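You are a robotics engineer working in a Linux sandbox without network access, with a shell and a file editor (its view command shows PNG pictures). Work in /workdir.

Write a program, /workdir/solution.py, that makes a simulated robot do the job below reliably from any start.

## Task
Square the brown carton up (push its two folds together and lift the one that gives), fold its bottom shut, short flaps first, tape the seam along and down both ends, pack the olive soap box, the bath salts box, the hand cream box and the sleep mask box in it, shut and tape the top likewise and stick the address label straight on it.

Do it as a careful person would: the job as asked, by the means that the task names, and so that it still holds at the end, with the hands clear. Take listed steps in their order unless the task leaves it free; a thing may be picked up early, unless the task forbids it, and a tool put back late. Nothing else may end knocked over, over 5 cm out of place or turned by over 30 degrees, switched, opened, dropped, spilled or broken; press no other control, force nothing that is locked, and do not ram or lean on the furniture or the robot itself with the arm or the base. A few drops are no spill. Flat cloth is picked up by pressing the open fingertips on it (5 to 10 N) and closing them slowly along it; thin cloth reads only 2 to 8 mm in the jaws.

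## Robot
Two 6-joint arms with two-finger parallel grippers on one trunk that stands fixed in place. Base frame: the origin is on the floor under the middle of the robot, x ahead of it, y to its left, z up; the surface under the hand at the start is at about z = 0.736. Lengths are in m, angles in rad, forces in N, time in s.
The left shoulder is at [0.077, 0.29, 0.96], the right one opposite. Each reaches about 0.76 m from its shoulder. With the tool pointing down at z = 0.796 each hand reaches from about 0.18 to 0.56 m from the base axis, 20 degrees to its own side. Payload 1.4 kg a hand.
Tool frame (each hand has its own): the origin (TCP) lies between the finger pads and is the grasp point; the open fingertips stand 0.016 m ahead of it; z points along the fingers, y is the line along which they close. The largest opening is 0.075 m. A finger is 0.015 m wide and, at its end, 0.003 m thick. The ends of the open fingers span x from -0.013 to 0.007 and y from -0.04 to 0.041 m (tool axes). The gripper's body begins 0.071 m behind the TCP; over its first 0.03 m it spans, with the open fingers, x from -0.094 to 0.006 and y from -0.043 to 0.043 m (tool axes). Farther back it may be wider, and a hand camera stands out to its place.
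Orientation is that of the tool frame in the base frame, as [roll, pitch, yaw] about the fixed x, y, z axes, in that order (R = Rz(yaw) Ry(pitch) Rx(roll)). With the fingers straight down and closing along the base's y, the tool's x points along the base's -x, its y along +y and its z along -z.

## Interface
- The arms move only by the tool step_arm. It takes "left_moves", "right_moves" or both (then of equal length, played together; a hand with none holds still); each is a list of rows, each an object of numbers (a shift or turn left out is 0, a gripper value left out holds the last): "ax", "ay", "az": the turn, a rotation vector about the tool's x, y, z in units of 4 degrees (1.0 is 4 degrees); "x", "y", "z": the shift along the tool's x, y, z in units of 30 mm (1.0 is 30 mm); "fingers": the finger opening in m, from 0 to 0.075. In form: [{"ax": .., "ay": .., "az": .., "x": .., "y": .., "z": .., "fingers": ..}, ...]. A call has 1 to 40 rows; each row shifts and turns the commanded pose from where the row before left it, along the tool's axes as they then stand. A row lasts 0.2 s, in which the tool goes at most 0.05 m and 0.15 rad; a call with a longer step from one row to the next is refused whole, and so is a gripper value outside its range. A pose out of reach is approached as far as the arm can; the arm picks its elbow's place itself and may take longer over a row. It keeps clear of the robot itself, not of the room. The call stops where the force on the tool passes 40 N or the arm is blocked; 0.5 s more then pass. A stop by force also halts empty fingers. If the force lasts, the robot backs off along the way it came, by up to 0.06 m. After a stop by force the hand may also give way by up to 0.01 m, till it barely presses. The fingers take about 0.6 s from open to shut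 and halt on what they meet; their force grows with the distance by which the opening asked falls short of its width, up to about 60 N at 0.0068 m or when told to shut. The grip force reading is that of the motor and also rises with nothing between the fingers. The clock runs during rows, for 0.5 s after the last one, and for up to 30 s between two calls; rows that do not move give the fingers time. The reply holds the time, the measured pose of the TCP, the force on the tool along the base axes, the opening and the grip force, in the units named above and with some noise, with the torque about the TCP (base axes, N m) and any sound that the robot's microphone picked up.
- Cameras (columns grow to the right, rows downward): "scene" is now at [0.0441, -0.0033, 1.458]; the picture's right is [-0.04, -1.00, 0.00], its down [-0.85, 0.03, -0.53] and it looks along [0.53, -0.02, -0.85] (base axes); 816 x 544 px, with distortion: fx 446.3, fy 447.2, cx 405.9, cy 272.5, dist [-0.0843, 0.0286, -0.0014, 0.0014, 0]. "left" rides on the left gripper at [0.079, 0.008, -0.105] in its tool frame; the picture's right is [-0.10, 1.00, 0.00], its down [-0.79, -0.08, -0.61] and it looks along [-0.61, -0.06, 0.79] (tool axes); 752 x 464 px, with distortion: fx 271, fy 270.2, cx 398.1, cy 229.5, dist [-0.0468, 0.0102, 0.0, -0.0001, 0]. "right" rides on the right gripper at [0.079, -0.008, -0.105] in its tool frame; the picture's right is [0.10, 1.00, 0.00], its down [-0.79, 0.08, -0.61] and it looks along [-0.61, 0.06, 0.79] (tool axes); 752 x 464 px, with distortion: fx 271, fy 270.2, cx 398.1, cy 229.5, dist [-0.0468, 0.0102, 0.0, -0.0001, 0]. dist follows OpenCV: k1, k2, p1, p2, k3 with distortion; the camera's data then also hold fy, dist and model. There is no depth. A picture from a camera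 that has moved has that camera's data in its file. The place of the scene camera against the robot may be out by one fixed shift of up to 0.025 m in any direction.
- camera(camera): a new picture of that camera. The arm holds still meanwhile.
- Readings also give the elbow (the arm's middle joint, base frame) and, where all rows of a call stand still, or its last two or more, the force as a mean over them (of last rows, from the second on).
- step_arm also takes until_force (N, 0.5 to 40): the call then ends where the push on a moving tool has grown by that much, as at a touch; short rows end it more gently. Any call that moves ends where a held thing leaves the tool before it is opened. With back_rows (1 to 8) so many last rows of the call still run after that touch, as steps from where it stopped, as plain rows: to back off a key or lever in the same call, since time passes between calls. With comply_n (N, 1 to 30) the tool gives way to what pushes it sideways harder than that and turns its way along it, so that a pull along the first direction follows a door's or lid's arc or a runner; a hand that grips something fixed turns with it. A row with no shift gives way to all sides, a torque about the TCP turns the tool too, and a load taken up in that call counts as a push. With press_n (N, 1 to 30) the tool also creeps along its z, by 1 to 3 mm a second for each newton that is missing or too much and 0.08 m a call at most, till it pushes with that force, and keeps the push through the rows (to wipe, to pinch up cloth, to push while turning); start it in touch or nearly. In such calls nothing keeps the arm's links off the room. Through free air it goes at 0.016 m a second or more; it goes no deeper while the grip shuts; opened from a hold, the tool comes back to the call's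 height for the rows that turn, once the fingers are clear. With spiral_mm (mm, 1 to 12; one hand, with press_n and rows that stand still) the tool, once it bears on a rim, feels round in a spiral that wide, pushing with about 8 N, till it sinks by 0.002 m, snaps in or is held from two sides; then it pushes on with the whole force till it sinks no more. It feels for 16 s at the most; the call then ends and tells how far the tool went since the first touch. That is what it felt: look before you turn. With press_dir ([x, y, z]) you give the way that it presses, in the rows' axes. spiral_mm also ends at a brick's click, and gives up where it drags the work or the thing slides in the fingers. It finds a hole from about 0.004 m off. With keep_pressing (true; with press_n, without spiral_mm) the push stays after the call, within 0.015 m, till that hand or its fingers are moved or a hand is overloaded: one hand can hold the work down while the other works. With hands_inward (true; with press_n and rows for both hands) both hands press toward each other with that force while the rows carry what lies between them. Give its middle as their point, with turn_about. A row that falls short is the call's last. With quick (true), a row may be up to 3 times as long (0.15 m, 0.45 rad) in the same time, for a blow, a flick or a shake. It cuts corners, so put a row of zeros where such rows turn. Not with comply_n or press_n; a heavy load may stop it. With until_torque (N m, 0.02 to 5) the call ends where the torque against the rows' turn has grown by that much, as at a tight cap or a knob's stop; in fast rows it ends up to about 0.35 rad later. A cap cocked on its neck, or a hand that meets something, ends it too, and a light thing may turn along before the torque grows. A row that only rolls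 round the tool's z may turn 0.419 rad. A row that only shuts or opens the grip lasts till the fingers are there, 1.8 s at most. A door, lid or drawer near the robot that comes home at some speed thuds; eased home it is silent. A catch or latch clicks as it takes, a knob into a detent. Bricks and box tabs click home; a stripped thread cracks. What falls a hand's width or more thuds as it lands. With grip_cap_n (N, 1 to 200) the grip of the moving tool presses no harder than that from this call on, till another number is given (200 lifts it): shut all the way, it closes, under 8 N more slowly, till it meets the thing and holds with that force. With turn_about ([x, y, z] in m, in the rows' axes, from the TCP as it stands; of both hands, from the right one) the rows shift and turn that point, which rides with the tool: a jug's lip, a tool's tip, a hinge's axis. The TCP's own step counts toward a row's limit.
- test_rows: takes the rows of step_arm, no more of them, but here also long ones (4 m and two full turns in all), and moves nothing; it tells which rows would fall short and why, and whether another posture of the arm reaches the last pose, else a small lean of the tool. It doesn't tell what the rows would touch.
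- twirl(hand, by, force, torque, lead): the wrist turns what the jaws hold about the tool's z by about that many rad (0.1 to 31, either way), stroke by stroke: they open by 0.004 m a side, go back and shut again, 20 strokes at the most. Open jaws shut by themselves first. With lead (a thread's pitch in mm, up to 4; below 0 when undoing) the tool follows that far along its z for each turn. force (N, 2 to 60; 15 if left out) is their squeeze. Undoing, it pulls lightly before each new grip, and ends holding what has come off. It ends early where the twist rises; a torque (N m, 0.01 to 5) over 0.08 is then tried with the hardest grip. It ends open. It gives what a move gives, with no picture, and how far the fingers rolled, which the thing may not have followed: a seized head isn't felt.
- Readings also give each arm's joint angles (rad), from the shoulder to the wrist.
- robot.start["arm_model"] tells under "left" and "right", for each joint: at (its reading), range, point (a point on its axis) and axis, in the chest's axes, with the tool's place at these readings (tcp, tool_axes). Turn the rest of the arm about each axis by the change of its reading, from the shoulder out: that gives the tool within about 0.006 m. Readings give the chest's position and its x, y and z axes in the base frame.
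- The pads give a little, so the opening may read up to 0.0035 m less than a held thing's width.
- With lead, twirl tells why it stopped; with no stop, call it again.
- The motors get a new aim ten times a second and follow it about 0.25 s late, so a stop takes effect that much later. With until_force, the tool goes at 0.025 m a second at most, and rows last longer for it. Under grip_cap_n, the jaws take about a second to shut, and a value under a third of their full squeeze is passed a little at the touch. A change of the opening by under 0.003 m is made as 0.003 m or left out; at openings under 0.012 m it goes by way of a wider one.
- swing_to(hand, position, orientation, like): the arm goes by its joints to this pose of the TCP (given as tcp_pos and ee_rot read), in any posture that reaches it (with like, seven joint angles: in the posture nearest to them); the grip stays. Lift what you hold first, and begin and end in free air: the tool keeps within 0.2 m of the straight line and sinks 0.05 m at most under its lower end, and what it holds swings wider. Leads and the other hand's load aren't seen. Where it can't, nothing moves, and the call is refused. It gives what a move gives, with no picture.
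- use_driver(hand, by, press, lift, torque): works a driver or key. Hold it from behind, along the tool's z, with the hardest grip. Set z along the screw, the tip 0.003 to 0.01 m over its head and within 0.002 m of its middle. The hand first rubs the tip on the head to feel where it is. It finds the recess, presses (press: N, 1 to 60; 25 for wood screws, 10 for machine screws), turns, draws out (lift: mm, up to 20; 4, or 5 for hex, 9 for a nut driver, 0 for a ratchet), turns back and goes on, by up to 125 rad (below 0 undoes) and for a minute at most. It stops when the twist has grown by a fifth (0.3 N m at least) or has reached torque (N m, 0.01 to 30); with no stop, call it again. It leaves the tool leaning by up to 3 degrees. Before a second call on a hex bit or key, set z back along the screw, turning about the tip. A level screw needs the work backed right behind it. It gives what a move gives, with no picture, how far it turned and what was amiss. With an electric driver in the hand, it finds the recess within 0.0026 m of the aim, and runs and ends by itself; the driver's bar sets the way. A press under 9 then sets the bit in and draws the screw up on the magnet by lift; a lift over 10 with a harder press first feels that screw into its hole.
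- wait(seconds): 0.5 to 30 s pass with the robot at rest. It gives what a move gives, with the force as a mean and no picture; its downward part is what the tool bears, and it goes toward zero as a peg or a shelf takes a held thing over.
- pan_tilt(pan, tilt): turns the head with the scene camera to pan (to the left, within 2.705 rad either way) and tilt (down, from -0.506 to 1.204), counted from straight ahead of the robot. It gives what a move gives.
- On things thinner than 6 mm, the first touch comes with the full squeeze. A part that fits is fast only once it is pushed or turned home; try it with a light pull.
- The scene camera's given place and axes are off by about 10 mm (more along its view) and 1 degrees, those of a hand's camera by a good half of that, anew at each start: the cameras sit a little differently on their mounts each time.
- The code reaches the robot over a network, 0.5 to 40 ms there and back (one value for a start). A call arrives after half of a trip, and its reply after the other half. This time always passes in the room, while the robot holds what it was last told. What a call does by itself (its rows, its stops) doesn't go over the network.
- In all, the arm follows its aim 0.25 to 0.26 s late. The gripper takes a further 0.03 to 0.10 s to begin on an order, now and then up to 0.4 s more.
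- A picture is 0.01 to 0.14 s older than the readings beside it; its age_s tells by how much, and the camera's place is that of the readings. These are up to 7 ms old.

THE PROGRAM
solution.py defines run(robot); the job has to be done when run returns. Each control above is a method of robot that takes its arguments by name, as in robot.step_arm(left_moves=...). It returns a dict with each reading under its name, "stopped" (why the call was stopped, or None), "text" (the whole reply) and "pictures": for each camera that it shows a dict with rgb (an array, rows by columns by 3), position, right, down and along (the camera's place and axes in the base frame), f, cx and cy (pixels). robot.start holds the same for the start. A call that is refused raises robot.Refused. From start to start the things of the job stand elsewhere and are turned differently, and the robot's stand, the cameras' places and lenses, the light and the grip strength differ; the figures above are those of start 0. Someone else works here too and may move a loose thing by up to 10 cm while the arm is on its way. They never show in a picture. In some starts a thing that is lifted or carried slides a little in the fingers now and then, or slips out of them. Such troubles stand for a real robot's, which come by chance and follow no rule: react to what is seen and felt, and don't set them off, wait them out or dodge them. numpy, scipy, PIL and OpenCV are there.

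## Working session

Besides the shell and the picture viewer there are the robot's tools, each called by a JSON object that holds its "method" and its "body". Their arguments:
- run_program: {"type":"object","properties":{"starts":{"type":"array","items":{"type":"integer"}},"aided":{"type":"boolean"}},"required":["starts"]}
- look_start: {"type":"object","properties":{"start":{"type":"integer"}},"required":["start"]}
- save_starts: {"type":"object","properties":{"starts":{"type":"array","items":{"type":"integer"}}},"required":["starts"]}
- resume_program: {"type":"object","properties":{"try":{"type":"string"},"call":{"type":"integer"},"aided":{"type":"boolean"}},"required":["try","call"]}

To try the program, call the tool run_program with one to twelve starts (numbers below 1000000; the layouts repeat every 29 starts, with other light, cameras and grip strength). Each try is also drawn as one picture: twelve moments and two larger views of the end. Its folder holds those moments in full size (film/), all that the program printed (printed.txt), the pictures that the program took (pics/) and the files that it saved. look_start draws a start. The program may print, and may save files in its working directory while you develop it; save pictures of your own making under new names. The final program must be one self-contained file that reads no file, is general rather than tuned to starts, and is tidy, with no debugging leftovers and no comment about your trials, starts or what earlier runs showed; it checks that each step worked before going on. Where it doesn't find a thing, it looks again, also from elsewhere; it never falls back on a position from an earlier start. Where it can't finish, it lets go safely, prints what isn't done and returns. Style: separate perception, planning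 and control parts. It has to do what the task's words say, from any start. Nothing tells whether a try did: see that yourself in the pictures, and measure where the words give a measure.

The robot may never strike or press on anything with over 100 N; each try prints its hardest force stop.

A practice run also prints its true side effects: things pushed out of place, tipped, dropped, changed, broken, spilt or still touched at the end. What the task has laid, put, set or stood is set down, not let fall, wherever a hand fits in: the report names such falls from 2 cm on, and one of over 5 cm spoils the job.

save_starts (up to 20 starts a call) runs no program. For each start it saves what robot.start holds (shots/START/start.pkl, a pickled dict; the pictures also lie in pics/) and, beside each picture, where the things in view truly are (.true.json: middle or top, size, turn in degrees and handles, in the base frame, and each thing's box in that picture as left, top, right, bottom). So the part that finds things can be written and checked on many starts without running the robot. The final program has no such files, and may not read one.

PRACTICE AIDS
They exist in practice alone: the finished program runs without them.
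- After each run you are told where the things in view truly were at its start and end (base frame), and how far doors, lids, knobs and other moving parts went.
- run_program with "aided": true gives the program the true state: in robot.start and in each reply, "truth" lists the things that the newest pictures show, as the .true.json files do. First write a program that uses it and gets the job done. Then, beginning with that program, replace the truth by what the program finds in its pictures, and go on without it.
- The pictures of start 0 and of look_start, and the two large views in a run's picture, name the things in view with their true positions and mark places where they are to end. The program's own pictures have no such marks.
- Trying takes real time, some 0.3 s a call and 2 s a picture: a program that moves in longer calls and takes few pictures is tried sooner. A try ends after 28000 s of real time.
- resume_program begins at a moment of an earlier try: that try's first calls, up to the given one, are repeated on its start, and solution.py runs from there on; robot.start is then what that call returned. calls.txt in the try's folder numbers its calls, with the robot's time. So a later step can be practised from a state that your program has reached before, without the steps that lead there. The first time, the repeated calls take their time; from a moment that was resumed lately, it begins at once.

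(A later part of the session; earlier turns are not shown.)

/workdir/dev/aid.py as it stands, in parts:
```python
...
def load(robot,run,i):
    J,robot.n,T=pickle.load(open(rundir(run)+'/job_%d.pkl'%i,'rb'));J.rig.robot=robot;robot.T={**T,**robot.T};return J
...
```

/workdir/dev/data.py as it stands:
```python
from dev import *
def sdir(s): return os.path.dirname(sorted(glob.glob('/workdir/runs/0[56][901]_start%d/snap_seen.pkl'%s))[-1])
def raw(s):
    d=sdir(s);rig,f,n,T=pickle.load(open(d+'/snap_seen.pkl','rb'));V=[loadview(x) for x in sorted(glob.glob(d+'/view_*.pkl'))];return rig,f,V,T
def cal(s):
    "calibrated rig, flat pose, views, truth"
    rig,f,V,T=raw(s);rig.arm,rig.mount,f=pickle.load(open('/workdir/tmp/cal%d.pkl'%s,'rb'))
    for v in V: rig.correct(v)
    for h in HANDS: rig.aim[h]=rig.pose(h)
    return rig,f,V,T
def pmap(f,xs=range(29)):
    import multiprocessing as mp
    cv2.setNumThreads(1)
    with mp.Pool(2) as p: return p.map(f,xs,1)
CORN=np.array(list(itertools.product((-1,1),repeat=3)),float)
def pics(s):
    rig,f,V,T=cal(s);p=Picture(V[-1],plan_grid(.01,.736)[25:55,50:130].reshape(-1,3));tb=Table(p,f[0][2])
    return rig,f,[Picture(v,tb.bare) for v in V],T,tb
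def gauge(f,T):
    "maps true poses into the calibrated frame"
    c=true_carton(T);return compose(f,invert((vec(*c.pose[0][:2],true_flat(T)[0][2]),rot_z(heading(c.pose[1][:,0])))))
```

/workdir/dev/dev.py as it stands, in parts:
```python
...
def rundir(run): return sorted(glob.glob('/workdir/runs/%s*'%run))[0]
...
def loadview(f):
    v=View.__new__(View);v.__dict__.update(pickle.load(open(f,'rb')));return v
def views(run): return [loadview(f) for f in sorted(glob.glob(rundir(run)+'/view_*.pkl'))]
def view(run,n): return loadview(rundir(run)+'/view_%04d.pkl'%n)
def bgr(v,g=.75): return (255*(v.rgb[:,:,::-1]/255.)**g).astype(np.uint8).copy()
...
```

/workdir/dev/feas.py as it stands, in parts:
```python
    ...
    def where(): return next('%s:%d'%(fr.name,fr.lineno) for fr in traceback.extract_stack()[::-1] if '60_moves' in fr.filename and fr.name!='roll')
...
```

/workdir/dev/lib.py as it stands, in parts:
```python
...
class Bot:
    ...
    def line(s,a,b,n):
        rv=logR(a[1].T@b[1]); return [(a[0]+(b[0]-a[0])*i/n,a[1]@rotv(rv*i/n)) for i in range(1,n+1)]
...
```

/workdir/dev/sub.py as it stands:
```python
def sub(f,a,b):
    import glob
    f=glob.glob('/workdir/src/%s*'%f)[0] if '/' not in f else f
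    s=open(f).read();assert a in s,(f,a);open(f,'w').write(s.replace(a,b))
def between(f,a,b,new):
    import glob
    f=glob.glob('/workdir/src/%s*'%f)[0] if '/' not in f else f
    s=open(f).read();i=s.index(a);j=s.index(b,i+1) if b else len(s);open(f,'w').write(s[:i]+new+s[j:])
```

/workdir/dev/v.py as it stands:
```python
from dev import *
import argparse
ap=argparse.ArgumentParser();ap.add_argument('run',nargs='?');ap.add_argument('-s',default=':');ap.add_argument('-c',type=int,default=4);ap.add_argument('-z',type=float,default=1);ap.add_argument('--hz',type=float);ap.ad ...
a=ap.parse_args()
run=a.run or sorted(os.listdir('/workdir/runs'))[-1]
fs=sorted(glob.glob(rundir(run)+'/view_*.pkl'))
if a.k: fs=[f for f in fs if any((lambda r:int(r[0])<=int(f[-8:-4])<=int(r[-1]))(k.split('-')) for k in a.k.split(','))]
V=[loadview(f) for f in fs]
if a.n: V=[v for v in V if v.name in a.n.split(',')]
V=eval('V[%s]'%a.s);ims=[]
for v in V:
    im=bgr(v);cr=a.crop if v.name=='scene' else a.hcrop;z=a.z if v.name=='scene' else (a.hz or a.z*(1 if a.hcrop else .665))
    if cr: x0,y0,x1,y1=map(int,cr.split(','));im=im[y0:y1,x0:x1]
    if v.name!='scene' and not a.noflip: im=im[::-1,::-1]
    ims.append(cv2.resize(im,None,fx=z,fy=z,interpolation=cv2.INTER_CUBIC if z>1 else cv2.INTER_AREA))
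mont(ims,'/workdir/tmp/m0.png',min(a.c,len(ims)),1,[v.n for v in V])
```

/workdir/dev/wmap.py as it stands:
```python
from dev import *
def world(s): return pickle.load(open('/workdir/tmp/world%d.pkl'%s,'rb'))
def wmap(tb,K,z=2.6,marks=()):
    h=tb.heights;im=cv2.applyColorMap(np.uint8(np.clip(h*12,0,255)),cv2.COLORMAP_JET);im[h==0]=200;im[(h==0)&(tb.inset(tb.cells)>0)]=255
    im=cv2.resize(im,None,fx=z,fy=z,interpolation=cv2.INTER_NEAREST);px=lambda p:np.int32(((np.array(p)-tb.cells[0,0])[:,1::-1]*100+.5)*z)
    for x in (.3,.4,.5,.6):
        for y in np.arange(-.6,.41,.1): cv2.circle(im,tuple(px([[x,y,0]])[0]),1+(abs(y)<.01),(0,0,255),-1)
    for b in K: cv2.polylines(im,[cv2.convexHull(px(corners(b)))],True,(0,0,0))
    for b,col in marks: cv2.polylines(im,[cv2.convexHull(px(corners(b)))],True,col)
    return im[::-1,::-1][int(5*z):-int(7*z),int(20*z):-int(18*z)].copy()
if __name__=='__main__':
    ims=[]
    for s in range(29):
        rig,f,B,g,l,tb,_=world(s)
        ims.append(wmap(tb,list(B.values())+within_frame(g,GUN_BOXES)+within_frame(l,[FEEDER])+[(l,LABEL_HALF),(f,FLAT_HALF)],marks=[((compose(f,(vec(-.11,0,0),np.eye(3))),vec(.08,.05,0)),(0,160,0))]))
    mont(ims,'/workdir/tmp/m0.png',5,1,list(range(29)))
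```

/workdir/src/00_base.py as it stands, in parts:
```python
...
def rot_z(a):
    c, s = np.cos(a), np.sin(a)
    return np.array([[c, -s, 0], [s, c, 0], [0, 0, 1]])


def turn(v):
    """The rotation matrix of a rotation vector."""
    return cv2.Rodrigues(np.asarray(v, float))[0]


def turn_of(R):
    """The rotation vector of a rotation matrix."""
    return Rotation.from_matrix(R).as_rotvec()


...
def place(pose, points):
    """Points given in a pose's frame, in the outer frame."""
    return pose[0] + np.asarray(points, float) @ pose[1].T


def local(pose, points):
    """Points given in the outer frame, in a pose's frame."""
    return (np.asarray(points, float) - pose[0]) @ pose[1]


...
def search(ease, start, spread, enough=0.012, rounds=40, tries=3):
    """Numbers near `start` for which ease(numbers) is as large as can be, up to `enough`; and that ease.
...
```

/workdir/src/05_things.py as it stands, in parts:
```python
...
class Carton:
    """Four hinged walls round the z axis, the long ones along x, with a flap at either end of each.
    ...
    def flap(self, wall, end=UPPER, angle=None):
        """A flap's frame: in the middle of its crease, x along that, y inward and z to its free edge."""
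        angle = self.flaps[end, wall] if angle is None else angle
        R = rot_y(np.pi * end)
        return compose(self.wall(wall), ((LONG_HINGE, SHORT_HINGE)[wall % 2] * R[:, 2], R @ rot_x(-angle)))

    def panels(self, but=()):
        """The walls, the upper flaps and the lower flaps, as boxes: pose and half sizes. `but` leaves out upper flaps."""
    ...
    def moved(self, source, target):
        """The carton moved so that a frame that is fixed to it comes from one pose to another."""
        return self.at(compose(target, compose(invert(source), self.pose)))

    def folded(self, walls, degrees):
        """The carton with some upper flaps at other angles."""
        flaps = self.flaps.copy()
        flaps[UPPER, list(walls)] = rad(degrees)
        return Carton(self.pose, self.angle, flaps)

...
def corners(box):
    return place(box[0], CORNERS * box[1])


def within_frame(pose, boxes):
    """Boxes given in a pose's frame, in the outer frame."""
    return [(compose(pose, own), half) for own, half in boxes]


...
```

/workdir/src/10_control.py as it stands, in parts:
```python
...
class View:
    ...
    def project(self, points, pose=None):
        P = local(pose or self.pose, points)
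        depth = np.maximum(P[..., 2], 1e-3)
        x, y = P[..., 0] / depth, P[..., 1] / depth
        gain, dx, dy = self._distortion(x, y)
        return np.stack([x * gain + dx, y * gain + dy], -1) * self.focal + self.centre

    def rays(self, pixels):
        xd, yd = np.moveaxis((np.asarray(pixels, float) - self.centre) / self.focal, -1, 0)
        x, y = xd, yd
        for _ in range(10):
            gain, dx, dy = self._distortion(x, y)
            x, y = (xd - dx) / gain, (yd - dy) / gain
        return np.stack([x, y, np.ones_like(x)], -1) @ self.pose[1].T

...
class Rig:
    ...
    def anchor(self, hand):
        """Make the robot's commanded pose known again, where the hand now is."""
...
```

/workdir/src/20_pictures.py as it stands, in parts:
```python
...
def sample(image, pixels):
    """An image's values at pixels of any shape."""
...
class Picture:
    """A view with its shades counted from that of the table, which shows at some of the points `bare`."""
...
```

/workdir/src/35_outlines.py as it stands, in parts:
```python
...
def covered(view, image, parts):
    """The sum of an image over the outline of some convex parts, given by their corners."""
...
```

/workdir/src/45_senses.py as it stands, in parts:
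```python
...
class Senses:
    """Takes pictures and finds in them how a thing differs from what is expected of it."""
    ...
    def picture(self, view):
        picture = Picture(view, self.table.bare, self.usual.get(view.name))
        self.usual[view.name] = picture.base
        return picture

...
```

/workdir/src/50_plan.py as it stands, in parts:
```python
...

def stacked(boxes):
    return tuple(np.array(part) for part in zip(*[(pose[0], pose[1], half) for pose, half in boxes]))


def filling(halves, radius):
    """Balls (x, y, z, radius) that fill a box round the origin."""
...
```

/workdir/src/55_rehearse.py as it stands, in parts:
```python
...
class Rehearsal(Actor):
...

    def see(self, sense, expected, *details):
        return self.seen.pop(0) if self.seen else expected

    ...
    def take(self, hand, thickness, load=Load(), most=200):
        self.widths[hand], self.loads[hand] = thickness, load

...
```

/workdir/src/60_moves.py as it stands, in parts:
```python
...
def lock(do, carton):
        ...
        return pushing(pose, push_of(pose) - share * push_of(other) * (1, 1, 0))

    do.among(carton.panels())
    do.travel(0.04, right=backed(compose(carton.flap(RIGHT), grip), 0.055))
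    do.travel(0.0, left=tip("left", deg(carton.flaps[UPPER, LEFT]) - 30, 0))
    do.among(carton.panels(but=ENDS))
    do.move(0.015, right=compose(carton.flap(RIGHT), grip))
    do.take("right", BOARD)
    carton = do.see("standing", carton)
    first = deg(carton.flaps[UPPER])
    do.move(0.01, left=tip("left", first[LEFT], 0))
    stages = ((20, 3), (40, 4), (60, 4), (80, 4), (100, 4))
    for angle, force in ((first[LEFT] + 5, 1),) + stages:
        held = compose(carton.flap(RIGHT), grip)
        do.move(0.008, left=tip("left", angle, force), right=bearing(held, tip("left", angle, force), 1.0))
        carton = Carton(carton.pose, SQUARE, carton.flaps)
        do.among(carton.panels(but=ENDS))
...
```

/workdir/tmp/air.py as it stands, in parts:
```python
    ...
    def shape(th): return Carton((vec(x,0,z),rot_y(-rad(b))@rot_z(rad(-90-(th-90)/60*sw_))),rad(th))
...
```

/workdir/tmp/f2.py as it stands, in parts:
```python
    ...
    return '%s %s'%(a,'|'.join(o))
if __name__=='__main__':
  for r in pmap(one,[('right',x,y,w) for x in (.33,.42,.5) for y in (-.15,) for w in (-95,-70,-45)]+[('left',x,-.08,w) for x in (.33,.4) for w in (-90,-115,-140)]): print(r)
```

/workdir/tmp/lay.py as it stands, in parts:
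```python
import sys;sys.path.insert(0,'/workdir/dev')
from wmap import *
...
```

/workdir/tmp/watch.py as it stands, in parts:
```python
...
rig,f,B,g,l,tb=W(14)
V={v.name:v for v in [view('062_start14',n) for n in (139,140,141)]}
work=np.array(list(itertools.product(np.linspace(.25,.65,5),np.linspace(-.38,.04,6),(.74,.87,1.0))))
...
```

View /workdir/tmp/m0.png

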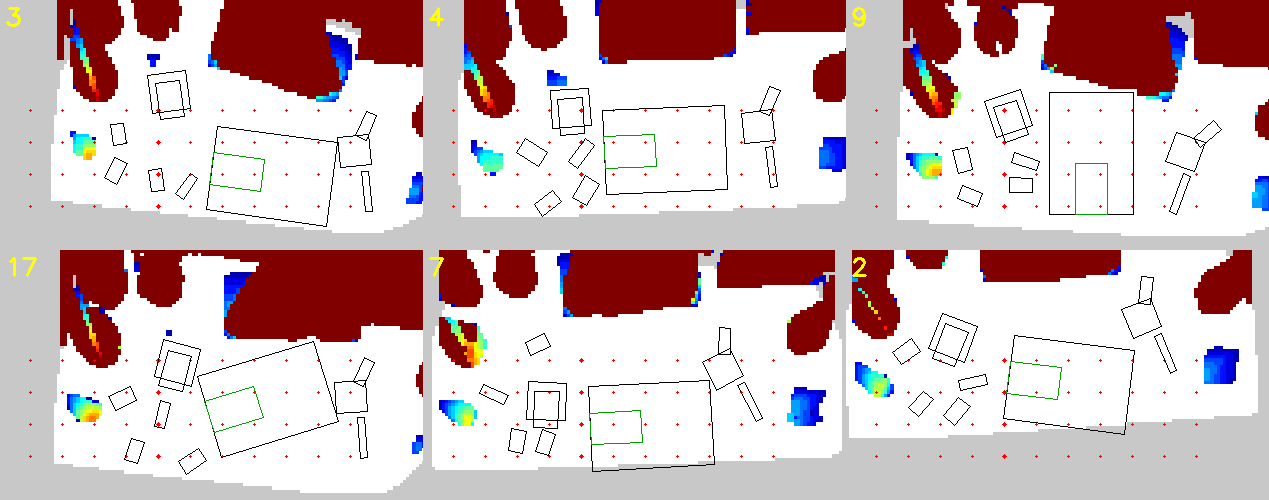

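```bash
cd /workdir && cat > src/40_carton.py <<'E'


# ======================================================================================
# Perception: the carton, by its outline and its edges
# ======================================================================================

RIM = np.array([(x, 0.0, z) for z in (-1, 1) for x in np.linspace(-0.88, 0.88, 8)]
               + [(x, 0.0, z) for x in (-1, 1) for z in np.linspace(-0.75, 0.75, 4)])
RIM_STEP = np.where(np.abs(RIM[:, :1]) < 1, 0.25 * X, 0.5 * UP)
RIM_USED = ((RIM[:, 2] > -1) | (np.arange(12)[:, None] < 4)).ravel()       # a crease counts once


def rim_points(boxes, rim=RIM):
    middles, axes, halves = boxes
    return (middles[:, None] + (rim * halves[:, None]) @ axes.transpose(0, 2, 1)).reshape(-1, 3)[RIM_USED]


def depths(view, boxes, pixels):
    """The depth at which the rays through some pixels first meet one of the boxes; infinite if they miss."""
    middles, axes, halves = boxes
    eyes, slopes = (view.pose[0] - middles)[:, None] @ axes, 1 / (view.rays(pixels) @ axes + 1e-12)
    middle, half = -eyes * slopes, halves[:, None] * np.abs(slopes)
    entry, leave = (middle - half).max(2), (middle + half).min(2)
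    return np.where((entry < leave) & (leave > 0), entry, np.inf).min(0)


class CartonSight:
    """What one picture says about the carton: where board shows, and where edges do."""

    EDGE_WORTH = 3.0      # an edge counts as much as so many pixels of outline

    def __init__(self, picture):
        self.view, self.open = picture.view, picture.open
        self.evidence = (2 * picture.board() - 1) * picture.open
        self.slopes = np.dstack([cv2.Sobel(picture.light, -1, *order) * picture.open / 8 for order in ((1, 0), (0, 1))])

    def edges(self, boxes):
        """The rim points in sight: indices, pixels, steps along the edge, normals, and 1 or -1 by the side that is off the carton."""
        view, points = self.view, rim_points(boxes)
        pixels, depth = view.project(points), local(view.pose, points)[:, 2]
        shown = np.flatnonzero((depth > 0.05) & (sample(self.open, pixels) > 0.5) & (depths(view, boxes, pixels) > depth - 0.008))
        pixels, scale = pixels[shown], view.focal[0] / depth[shown, None]
        steps, faces = (view.project(rim_points(boxes, RIM + by)[shown]) - pixels for by in (RIM_STEP, Y))
        normals = steps[:, ::-1] * (1, -1) / norm(steps, axis=1, keepdims=True)
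        off = [np.all([np.isinf(depths(view, boxes, pixels + side * by * scale * normals)) for by in (0.004, 0.014)], 0) for side in (1, -1)]
        outward = off[0] * 1.0 - off[1]
        return shown, pixels + (outward * np.abs(np.sum(faces * normals, 1)))[:, None] * normals, steps, normals, outward

    def profiles(self, pixels, steps, normals, offsets):
        """Across each piece of edge: the evidence of board, and that of an edge."""
        spots = pixels[:, None, None] + offsets[:, None, None] * normals[:, None, None] + vec(-0.33, 0, 0.33)[:, None] * steps[:, None, None]
        slopes = sample(self.slopes, spots)
        across = np.sum(slopes * normals[:, None, None], -1) ** 2
        return sample(self.evidence, spots).mean(2), self.EDGE_WORTH * ((across / (np.sum(slopes ** 2, -1) + 0.025 ** 2)) ** 2).mean(2)

    def support(self, carton):
        """How well the picture agrees with a carton."""
        _, pixels, steps, normals, _ = self.edges(stacked(carton.panels()))
        edge = self.profiles(pixels, steps, normals, np.arange(-2.0, 2.1))[1].max(1) - 0.3 * self.EDGE_WORTH
        return (covered(self.view, self.evidence, list(map(corners, carton.panels()))) + 2 * edge @ norm(steps, axis=1)) * self.weight(carton)

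    def weight(self, carton):
        return max(norm(self.view.pose[0] - carton.pose[0]), 0.15) / self.view.focal[0] / 0.025

    def linearised(self, carton, varied, reach):
        """How far each rim point in sight moves across its edge toward the varied cartons, and its scores up to `reach` either way."""
        shown, pixels, steps, normals, outward = self.edges(stacked(carton.panels()))
        places = np.array([self.view.project(rim_points(stacked(one.panels()))[shown]) for one in [carton] + varied])
        board, edge = self.profiles(pixels, steps, normals, np.arange(-reach, reach + 1.0))
        scores = outward[:, None] * (np.cumsum(board, 1) - board / 2) + ndimage.gaussian_filter1d(edge, 0.7 + reach / 30, 1)
        return np.sum((places[1:] - places[0]) * normals, 2).T, scores * norm(steps, axis=1, keepdims=True) * self.weight(carton)


def doubts(across=0.015, height=0.001, tilt=0.7, yaw=5.0, angle=3.0, flaps=8.0):
    """How far a carton may be from what is expected of it; the angles are given in degrees."""
    return np.r_[across, across, height, rad([tilt, tilt, yaw, angle]), rad(flaps) * np.ones(4)]


def fit_carton(sights, expected, doubt, anchor=lambda carton: carton.pose):
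    """The carton near an expected one that agrees best with the sights. The doubts about its pose are those of the frame anchor(carton)."""
    rng, z, (point, axes) = np.random.default_rng(0), np.zeros(len(doubt)), anchor(expected)

    def varied(z):
        x = z * doubt
        carton = Carton(expected.pose, expected.angle + x[6], expected.flaps + np.outer((1, 0), x[7:]))
        return carton.moved(anchor(carton), (point + x[:3], turn(x[3:6]) @ axes))

    for spread, reach in ((1.3, 45), (0.7, 25), (0.3, 12), (0.12, 6)):
        carton, neighbours = varied(z), [varied(z + 0.01 * step) for step in np.eye(len(z))]
        motions, scores = map(np.vstack, zip(*(sight.linearised(carton, neighbours, reach) for sight in sights)))
        middle, covariance, rows = z, spread ** 2 * np.eye(len(z)), np.arange(len(scores)) * (2 * reach + 1)
        for _ in range(14):
            brood = rng.multivariate_normal(middle, covariance, 240)
            part, whole = np.modf(np.clip(100 * (brood - z) @ motions.T + reach, 0, 2 * reach - 0.01) + rows)
            totals = np.sum(scores.take(whole.astype(int)) * (1 - part) + scores.take(whole.astype(int) + 1) * part, 1)
            steps = brood[np.argsort(2 * np.sum(brood ** 2, 1) - totals)[:30]] - middle
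            middle, covariance = middle + steps.mean(0), 0.3 * covariance + 0.7 * steps.T @ steps / len(steps)
        z = middle
    return varied(z)


def support(sights, carton):
    return sum(sight.support(carton) for sight in sights)


def filled(sights, carton):
    """The mean evidence of board within a carton's outline, from -1 to 1."""
    parts = list(map(corners, carton.panels()))
    sums = sum(vec(*(covered(sight.view, image, parts) for image in (sight.evidence, sight.open))) * sight.weight(carton) ** 2 for sight in sights)
    return sums[0] / (sums[1] + 1)


def scan_flaps(sights, carton):
    """The carton with each upper flap at the angle, of all, that the sights support best."""
    for wall in SIDES + ENDS:
        now = deg(carton.flaps[UPPER, wall])
        angle = max([now, *range(-21, 92, 7)], key=lambda angle: support(sights, carton.folded([wall], angle)) - min(abs(angle - now), 20) / 3)
        carton = carton.folded([wall], angle)
    return carton


def place_carton(sights, carton, spread):
    """The carton shifted and turned on the table to where its rough outline covers the most board."""
    points = local(carton.pose, np.vstack([corners(panel) for panel in carton.panels()]))
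    points, weights = points[ConvexHull(points).vertices], [sight.weight(carton) ** 2 for sight in sights]

    def pose(x):
        return carton.pose[0] + (x[0], x[1], 0.0), rot_z(x[2]) @ carton.pose[1]

    def cover(x):
        return 0.003 * sum(weight * covered(sight.view, sight.evidence, [place(pose(x), points)]) for sight, weight in zip(sights, weights))

    return carton.at(pose(search(cover, np.zeros(3), (spread, spread, 6 * spread), np.inf, 20, 1)[0]))
E
python3 - <<'E'
import sys;sys.path.insert(0,'/workdir/dev')
from sub import *
s='''def stacked(boxes):
    return tuple(np.array(part) for part in zip(*[(pose[0], pose[1], half) for pose, half in boxes]))


'''
sub('50',s,'');sub('05','def within_frame',s+'def within_frame')
E
cat > dev/tk.py <<'E'
"tracker tests on saved looks"
from feas import *
def looks(runs,kinds=('lying','hanging','standing','carton')):
    return [(f,d) for r in runs for f in sorted(glob.glob('/workdir/runs/%s*/sense_*.pkl'%r)) for d in [pickle.load(open(f,'rb'))] if d['sense'] in kinds and d['true'] is not None]
_W={}
def table_of(d):
    if d not in _W:
        j=sorted(glob.glob(d+'/job_*.pkl'));_W[d]=pickle.load(open(j[0],'rb'))[0].table if j else world(int(d.split('start')[-1]))[5]
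    return _W[d]
def pictures(f,d):
    D=os.path.dirname(f);S=Senses(None);S.table=table_of(D);S.usual=dict(d['usual'])
    return [S.picture(loadview(x)) for n in range(d['views'][0],d['views'][1]+1) for x in glob.glob(D+'/view_%04d.pkl'%n)]
def cerr(g,t): return ' '.join(('d%s r%s th%.0f f%s'%(np.round(local(t.pose,g.pose[0])*1000).astype(int),np.round(deg(turn_of(t.pose[1].T@g.pose[1]))).astype(int),deg(g.angle-t.angle),np.round(deg(g.flaps-t.flaps)[0]).astype(int))).split()).replace('[ ','[')
def cdist_(g,t): return norm(rim_points(stacked(g.panels()))-rim_points(stacked(t.panels())),axis=1)[:160].max()*1000
def draw(p,cs,z=1.5,size=300):
    s=CartonSight(p);im=cv2.resize(bgr(p.view)*np.uint8(p.open[...,None]>0)|bgr(p.view)//2*np.uint8(p.open[...,None]==0),None,fx=z,fy=z,interpolation=cv2.INTER_CUBIC)
    for c,col in zip(cs,((0,0,255),(0,255,0),(255,0,0))):
        _,px,st,n,o=s.edges(stacked(c.panels()))
        for a,b in zip(px,st): cv2.line(im,tuple(np.int32((a-b*.25+.5)*z*8-4)),tuple(np.int32((a+b*.25+.5)*z*8-4)),col,1,cv2.LINE_AA,3)
    m=np.int32(np.clip(p.view.project(cs[0].pose[0])-size/2,0,np.array(p.open.shape[::-1])-size)*z);k=int(size*z)
    return im[m[1]:m[1]+k,m[0]:m[0]+k]
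E
cat > tmp/t1.py <<'E'
import sys;sys.path.insert(0,'/workdir/dev')
from tk import *
def one(a):
    f,d=a;S=[CartonSight(p) for p in pictures(f,d)];e,t=d['expected'],d['true'];t0=time.process_time()
    k=dict(lying=dict(doubt=doubts(angle=8,flaps=1),anchor=lambda c:c.wall(NEAR)),hanging=dict(doubt=doubts(.005,.005,5,5,10,(1,1,1,6)),anchor=lambda c:c.flap(LEFT)),standing=dict(doubt=doubts()))[d['sense']]
    g=fit_carton(S,e,**k);t1=time.process_time();h=scan_flaps(S,g.folded(range(4),20)) if d['sense']=='standing' else g
    return '%s %s %3.0f>%2.0f %s fill %.2f sup %.0f/%.0f scan%s %.1fs %.1fs'%(f[-23:-4].replace('/sense_0',' '),d['sense'][:5],cdist_(e,t),cdist_(g,t),cerr(g,t),filled(S,g),support(S,g),support(S,t),np.round(deg(h.flaps-t.flaps)[0]).astype(int).tolist(),t1-t0,time.process_time()-t1)
if __name__=='__main__':
    for r in pmap(one,looks(sys.argv[1:])): print(r)
E
python3 tmp/t1.py 062 067 068 069
```

```text
2_start0 080 lying  83> 3 d[0 -1 -1] r[0 0 0] th-1 f[0 0 0 0] fill 0.96 sup 5302/5254 scan[0, 0, 0, 0] 0.1s 0.0s
_start14 080 lying  21> 2 d[-1 -1 0] r[0 0 0] th0 f[0 0 0 0] fill 0.96 sup 5484/5484 scan[0, 0, 0, 0] 0.1s 0.0s
_start14 091 hangi  29> 6 d[1 1 -4] r[1 0 0] th1 f[1 0 0 -3] fill 0.95 sup 4176/3811 scan[1, 0, 0, -3] 0.1s 0.0s
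_start14 110 stand   5> 4 d[-1 2 0] r[0 0 0] th0 f[1 -1 0 1] fill 0.94 sup 8140/7944 scan[0, 0, 0, 12] 0.1s 0.6s
_start14 125 stand  13> 3 d[0 1 0] r[0 0 0] th0 f[1 0 -2 0] fill 0.94 sup 1742/1731 scan[0, -2, 0, 1] 0.1s 0.5s
_start14 150 stand  10>111 d[8 15 -1] r[-2 1 -16] th-2 f[49 6 16 6] fill -0.22 sup -3036/-3706 scan[92, -2, 21, -3] 0.1s 0.5s
_start14 163 stand  22>57 d[26 -4 0] r[0 -1 -1] th-18 f[2 6 -7 1] fill 0.02 sup -994/-1018 scan[35, 6, -6, 3] 0.1s 0.5s
_start14 179 stand   9> 2 d[1 0 0] r[0 0 0] th-0 f[0 0 0 -1] fill 0.87 sup 1709/1705 scan[3, -5, -1, -5] 0.1s 0.5s
_start14 202 stand   1>83 d[77 -2 0] r[0 0 -1] th-3 f[-1 -4 1 -1] fill -0.39 sup -1891/-1973 scan[-6, -41, -20, 1] 0.1s 0.5s
_start14 242 stand   5> 7 d[1 -1 0] r[0 0 0] th-0 f[-4 -2 -1 1] fill 0.71 sup 1161/1142 scan[-62, -6, -27, -111] 0.1s 0.5s
7_start0 033 lying  23> 4 d[0 -1 -2] r[0 0 1] th-1 f[0 0 0 0] fill 0.96 sup 5831/5827 scan[0, 0, 0, 0] 0.1s 0.0s
_start14 035 lying  75> 3 d[1 -2 -2] r[0 0 0] th-0 f[0 0 0 0] fill 0.96 sup 4568/4509 scan[0, 0, 0, 0] 0.1s 0.0s
_start24 072 lying   8> 3 d[-1 -1 -1] r[-1 0 0] th0 f[0 0 1 0] fill 0.93 sup 5043/5022 scan[0, 0, 1, 0] 0.1s 0.0s
7_start7 070 lying  82> 3 d[-1 -1 1] r[0 0 0] th0 f[0 0 0 0] fill 0.96 sup 4583/4564 scan[0, 0, 0, 0] 0.1s 0.0s
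8_start2 031 lying   6> 6 d[-2 -3 -2] r[0 0 0] th-1 f[0 0 0 0] fill 0.95 sup 4957/4791 scan[0, 0, 0, 0] 0.1s 0.0s
_start14 035 lying   6> 2 d[0 -1 -1] r[0 0 0] th-0 f[0 0 1 0] fill 0.96 sup 5439/5406 scan[0, 0, 1, 0] 0.1s 0.0s
_start14 047 hangi  56> 3 d[1 1 -2] r[1 0 0] th-0 f[0 0 0 -1] fill 0.95 sup 4174/4094 scan[0, 0, 0, -1] 0.1s 0.0s
_start14 066 stand  22> 5 d[1 1 -1] r[2 -1 0] th-0 f[3 1 -2 2] fill 0.96 sup 8410/8442 scan[2, -1, 0, 21] 0.1s 0.5s
```

```bash
cd /workdir && cat > tmp/t2.py <<'E'
import sys;sys.path.insert(0,'/workdir/dev')
from tk import *
D=rundir('062_start14');tb=table_of(D)
for cam in CAMERAS:
    print(cam,' '.join('%d:%.2f/%.2f/%.2f'%(v.n,*Picture(v,tb.bare).base) for v in views('062_start14') if v.name==cam and v.n>20).replace('0.','.'))
E
python3 tmp/t2.py; python3 dev/v.py 062_start14 -k 148-150,161-163,200-202,240-242 -n left,right -c 4 --hz 0.5
```

```text
scene 52:4.65/-.31/-.04 59:4.64/-.31/-.04 78:4.64/-.30/-.04 89:4.64/-.30/-.04 108:4.62/-.30/-.04 123:4.63/-.30/-.04 127:4.60/-.30/-.04 139:4.63/-.30/-.04 148:4.64/-.31/-.04 161:4.63/-.31/-.04 177:4.64/-.30/-.04 181:4.61/-.30/-.04 192:4.64/-.30/-.04 200:4.61/-.30/-.04 240:4.64/-.30/-.04 245:4.63/-.30/-.04
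left 21:4.81/-.21/-.03 23:4.80/-.23/-.03 25:4.70/-.23/-.03 27:4.75/-.22/-.03 60:4.70/-.18/-.03 79:4.69/-.20/-.03 90:4.75/-.20/-.03 109:4.40/-.22/-.03 124:4.74/-.23/-.03 128:4.79/-.23/-.03 140:4.75/-.23/-.03 149:4.59/.57/.05 162:4.30/.55/.04 178:4.77/-.23/-.03 182:4.72/-.23/-.03 193:4.74/-.23/-.03 201:4.41/.53/.04 241:4.69/-.24/-.03 246:4.74/-.17/-.03
right 30:4.67/-.19/.02 32:4.79/-.20/.02 34:4.77/-.20/.02 36:4.78/-.21/.02 38:4.77/-.19/.02 40:4.64/-.20/.02 42:4.67/-.21/.02 44:4.73/-.19/.02 46:4.69/-.19/.02 48:4.70/-.19/.02 50:4.73/-.20/.02 61:4.69/-.18/.02 80:4.69/-.20/.02 91:4.62/-.20/.02 110:4.68/-.19/.02 125:4.77/-.20/.02 129:4.67/-.19/.02 141:4.66/-.20/.02 150:4.88/.12/.04 163:4.52/-.20/.02 179:4.70/-.20/.02 183:4.66/-.17/.03 194:.00/.00/.00 202:.00/.00/.00 242:4.74/-.20/.02 247:4.63/-.20/.02
```

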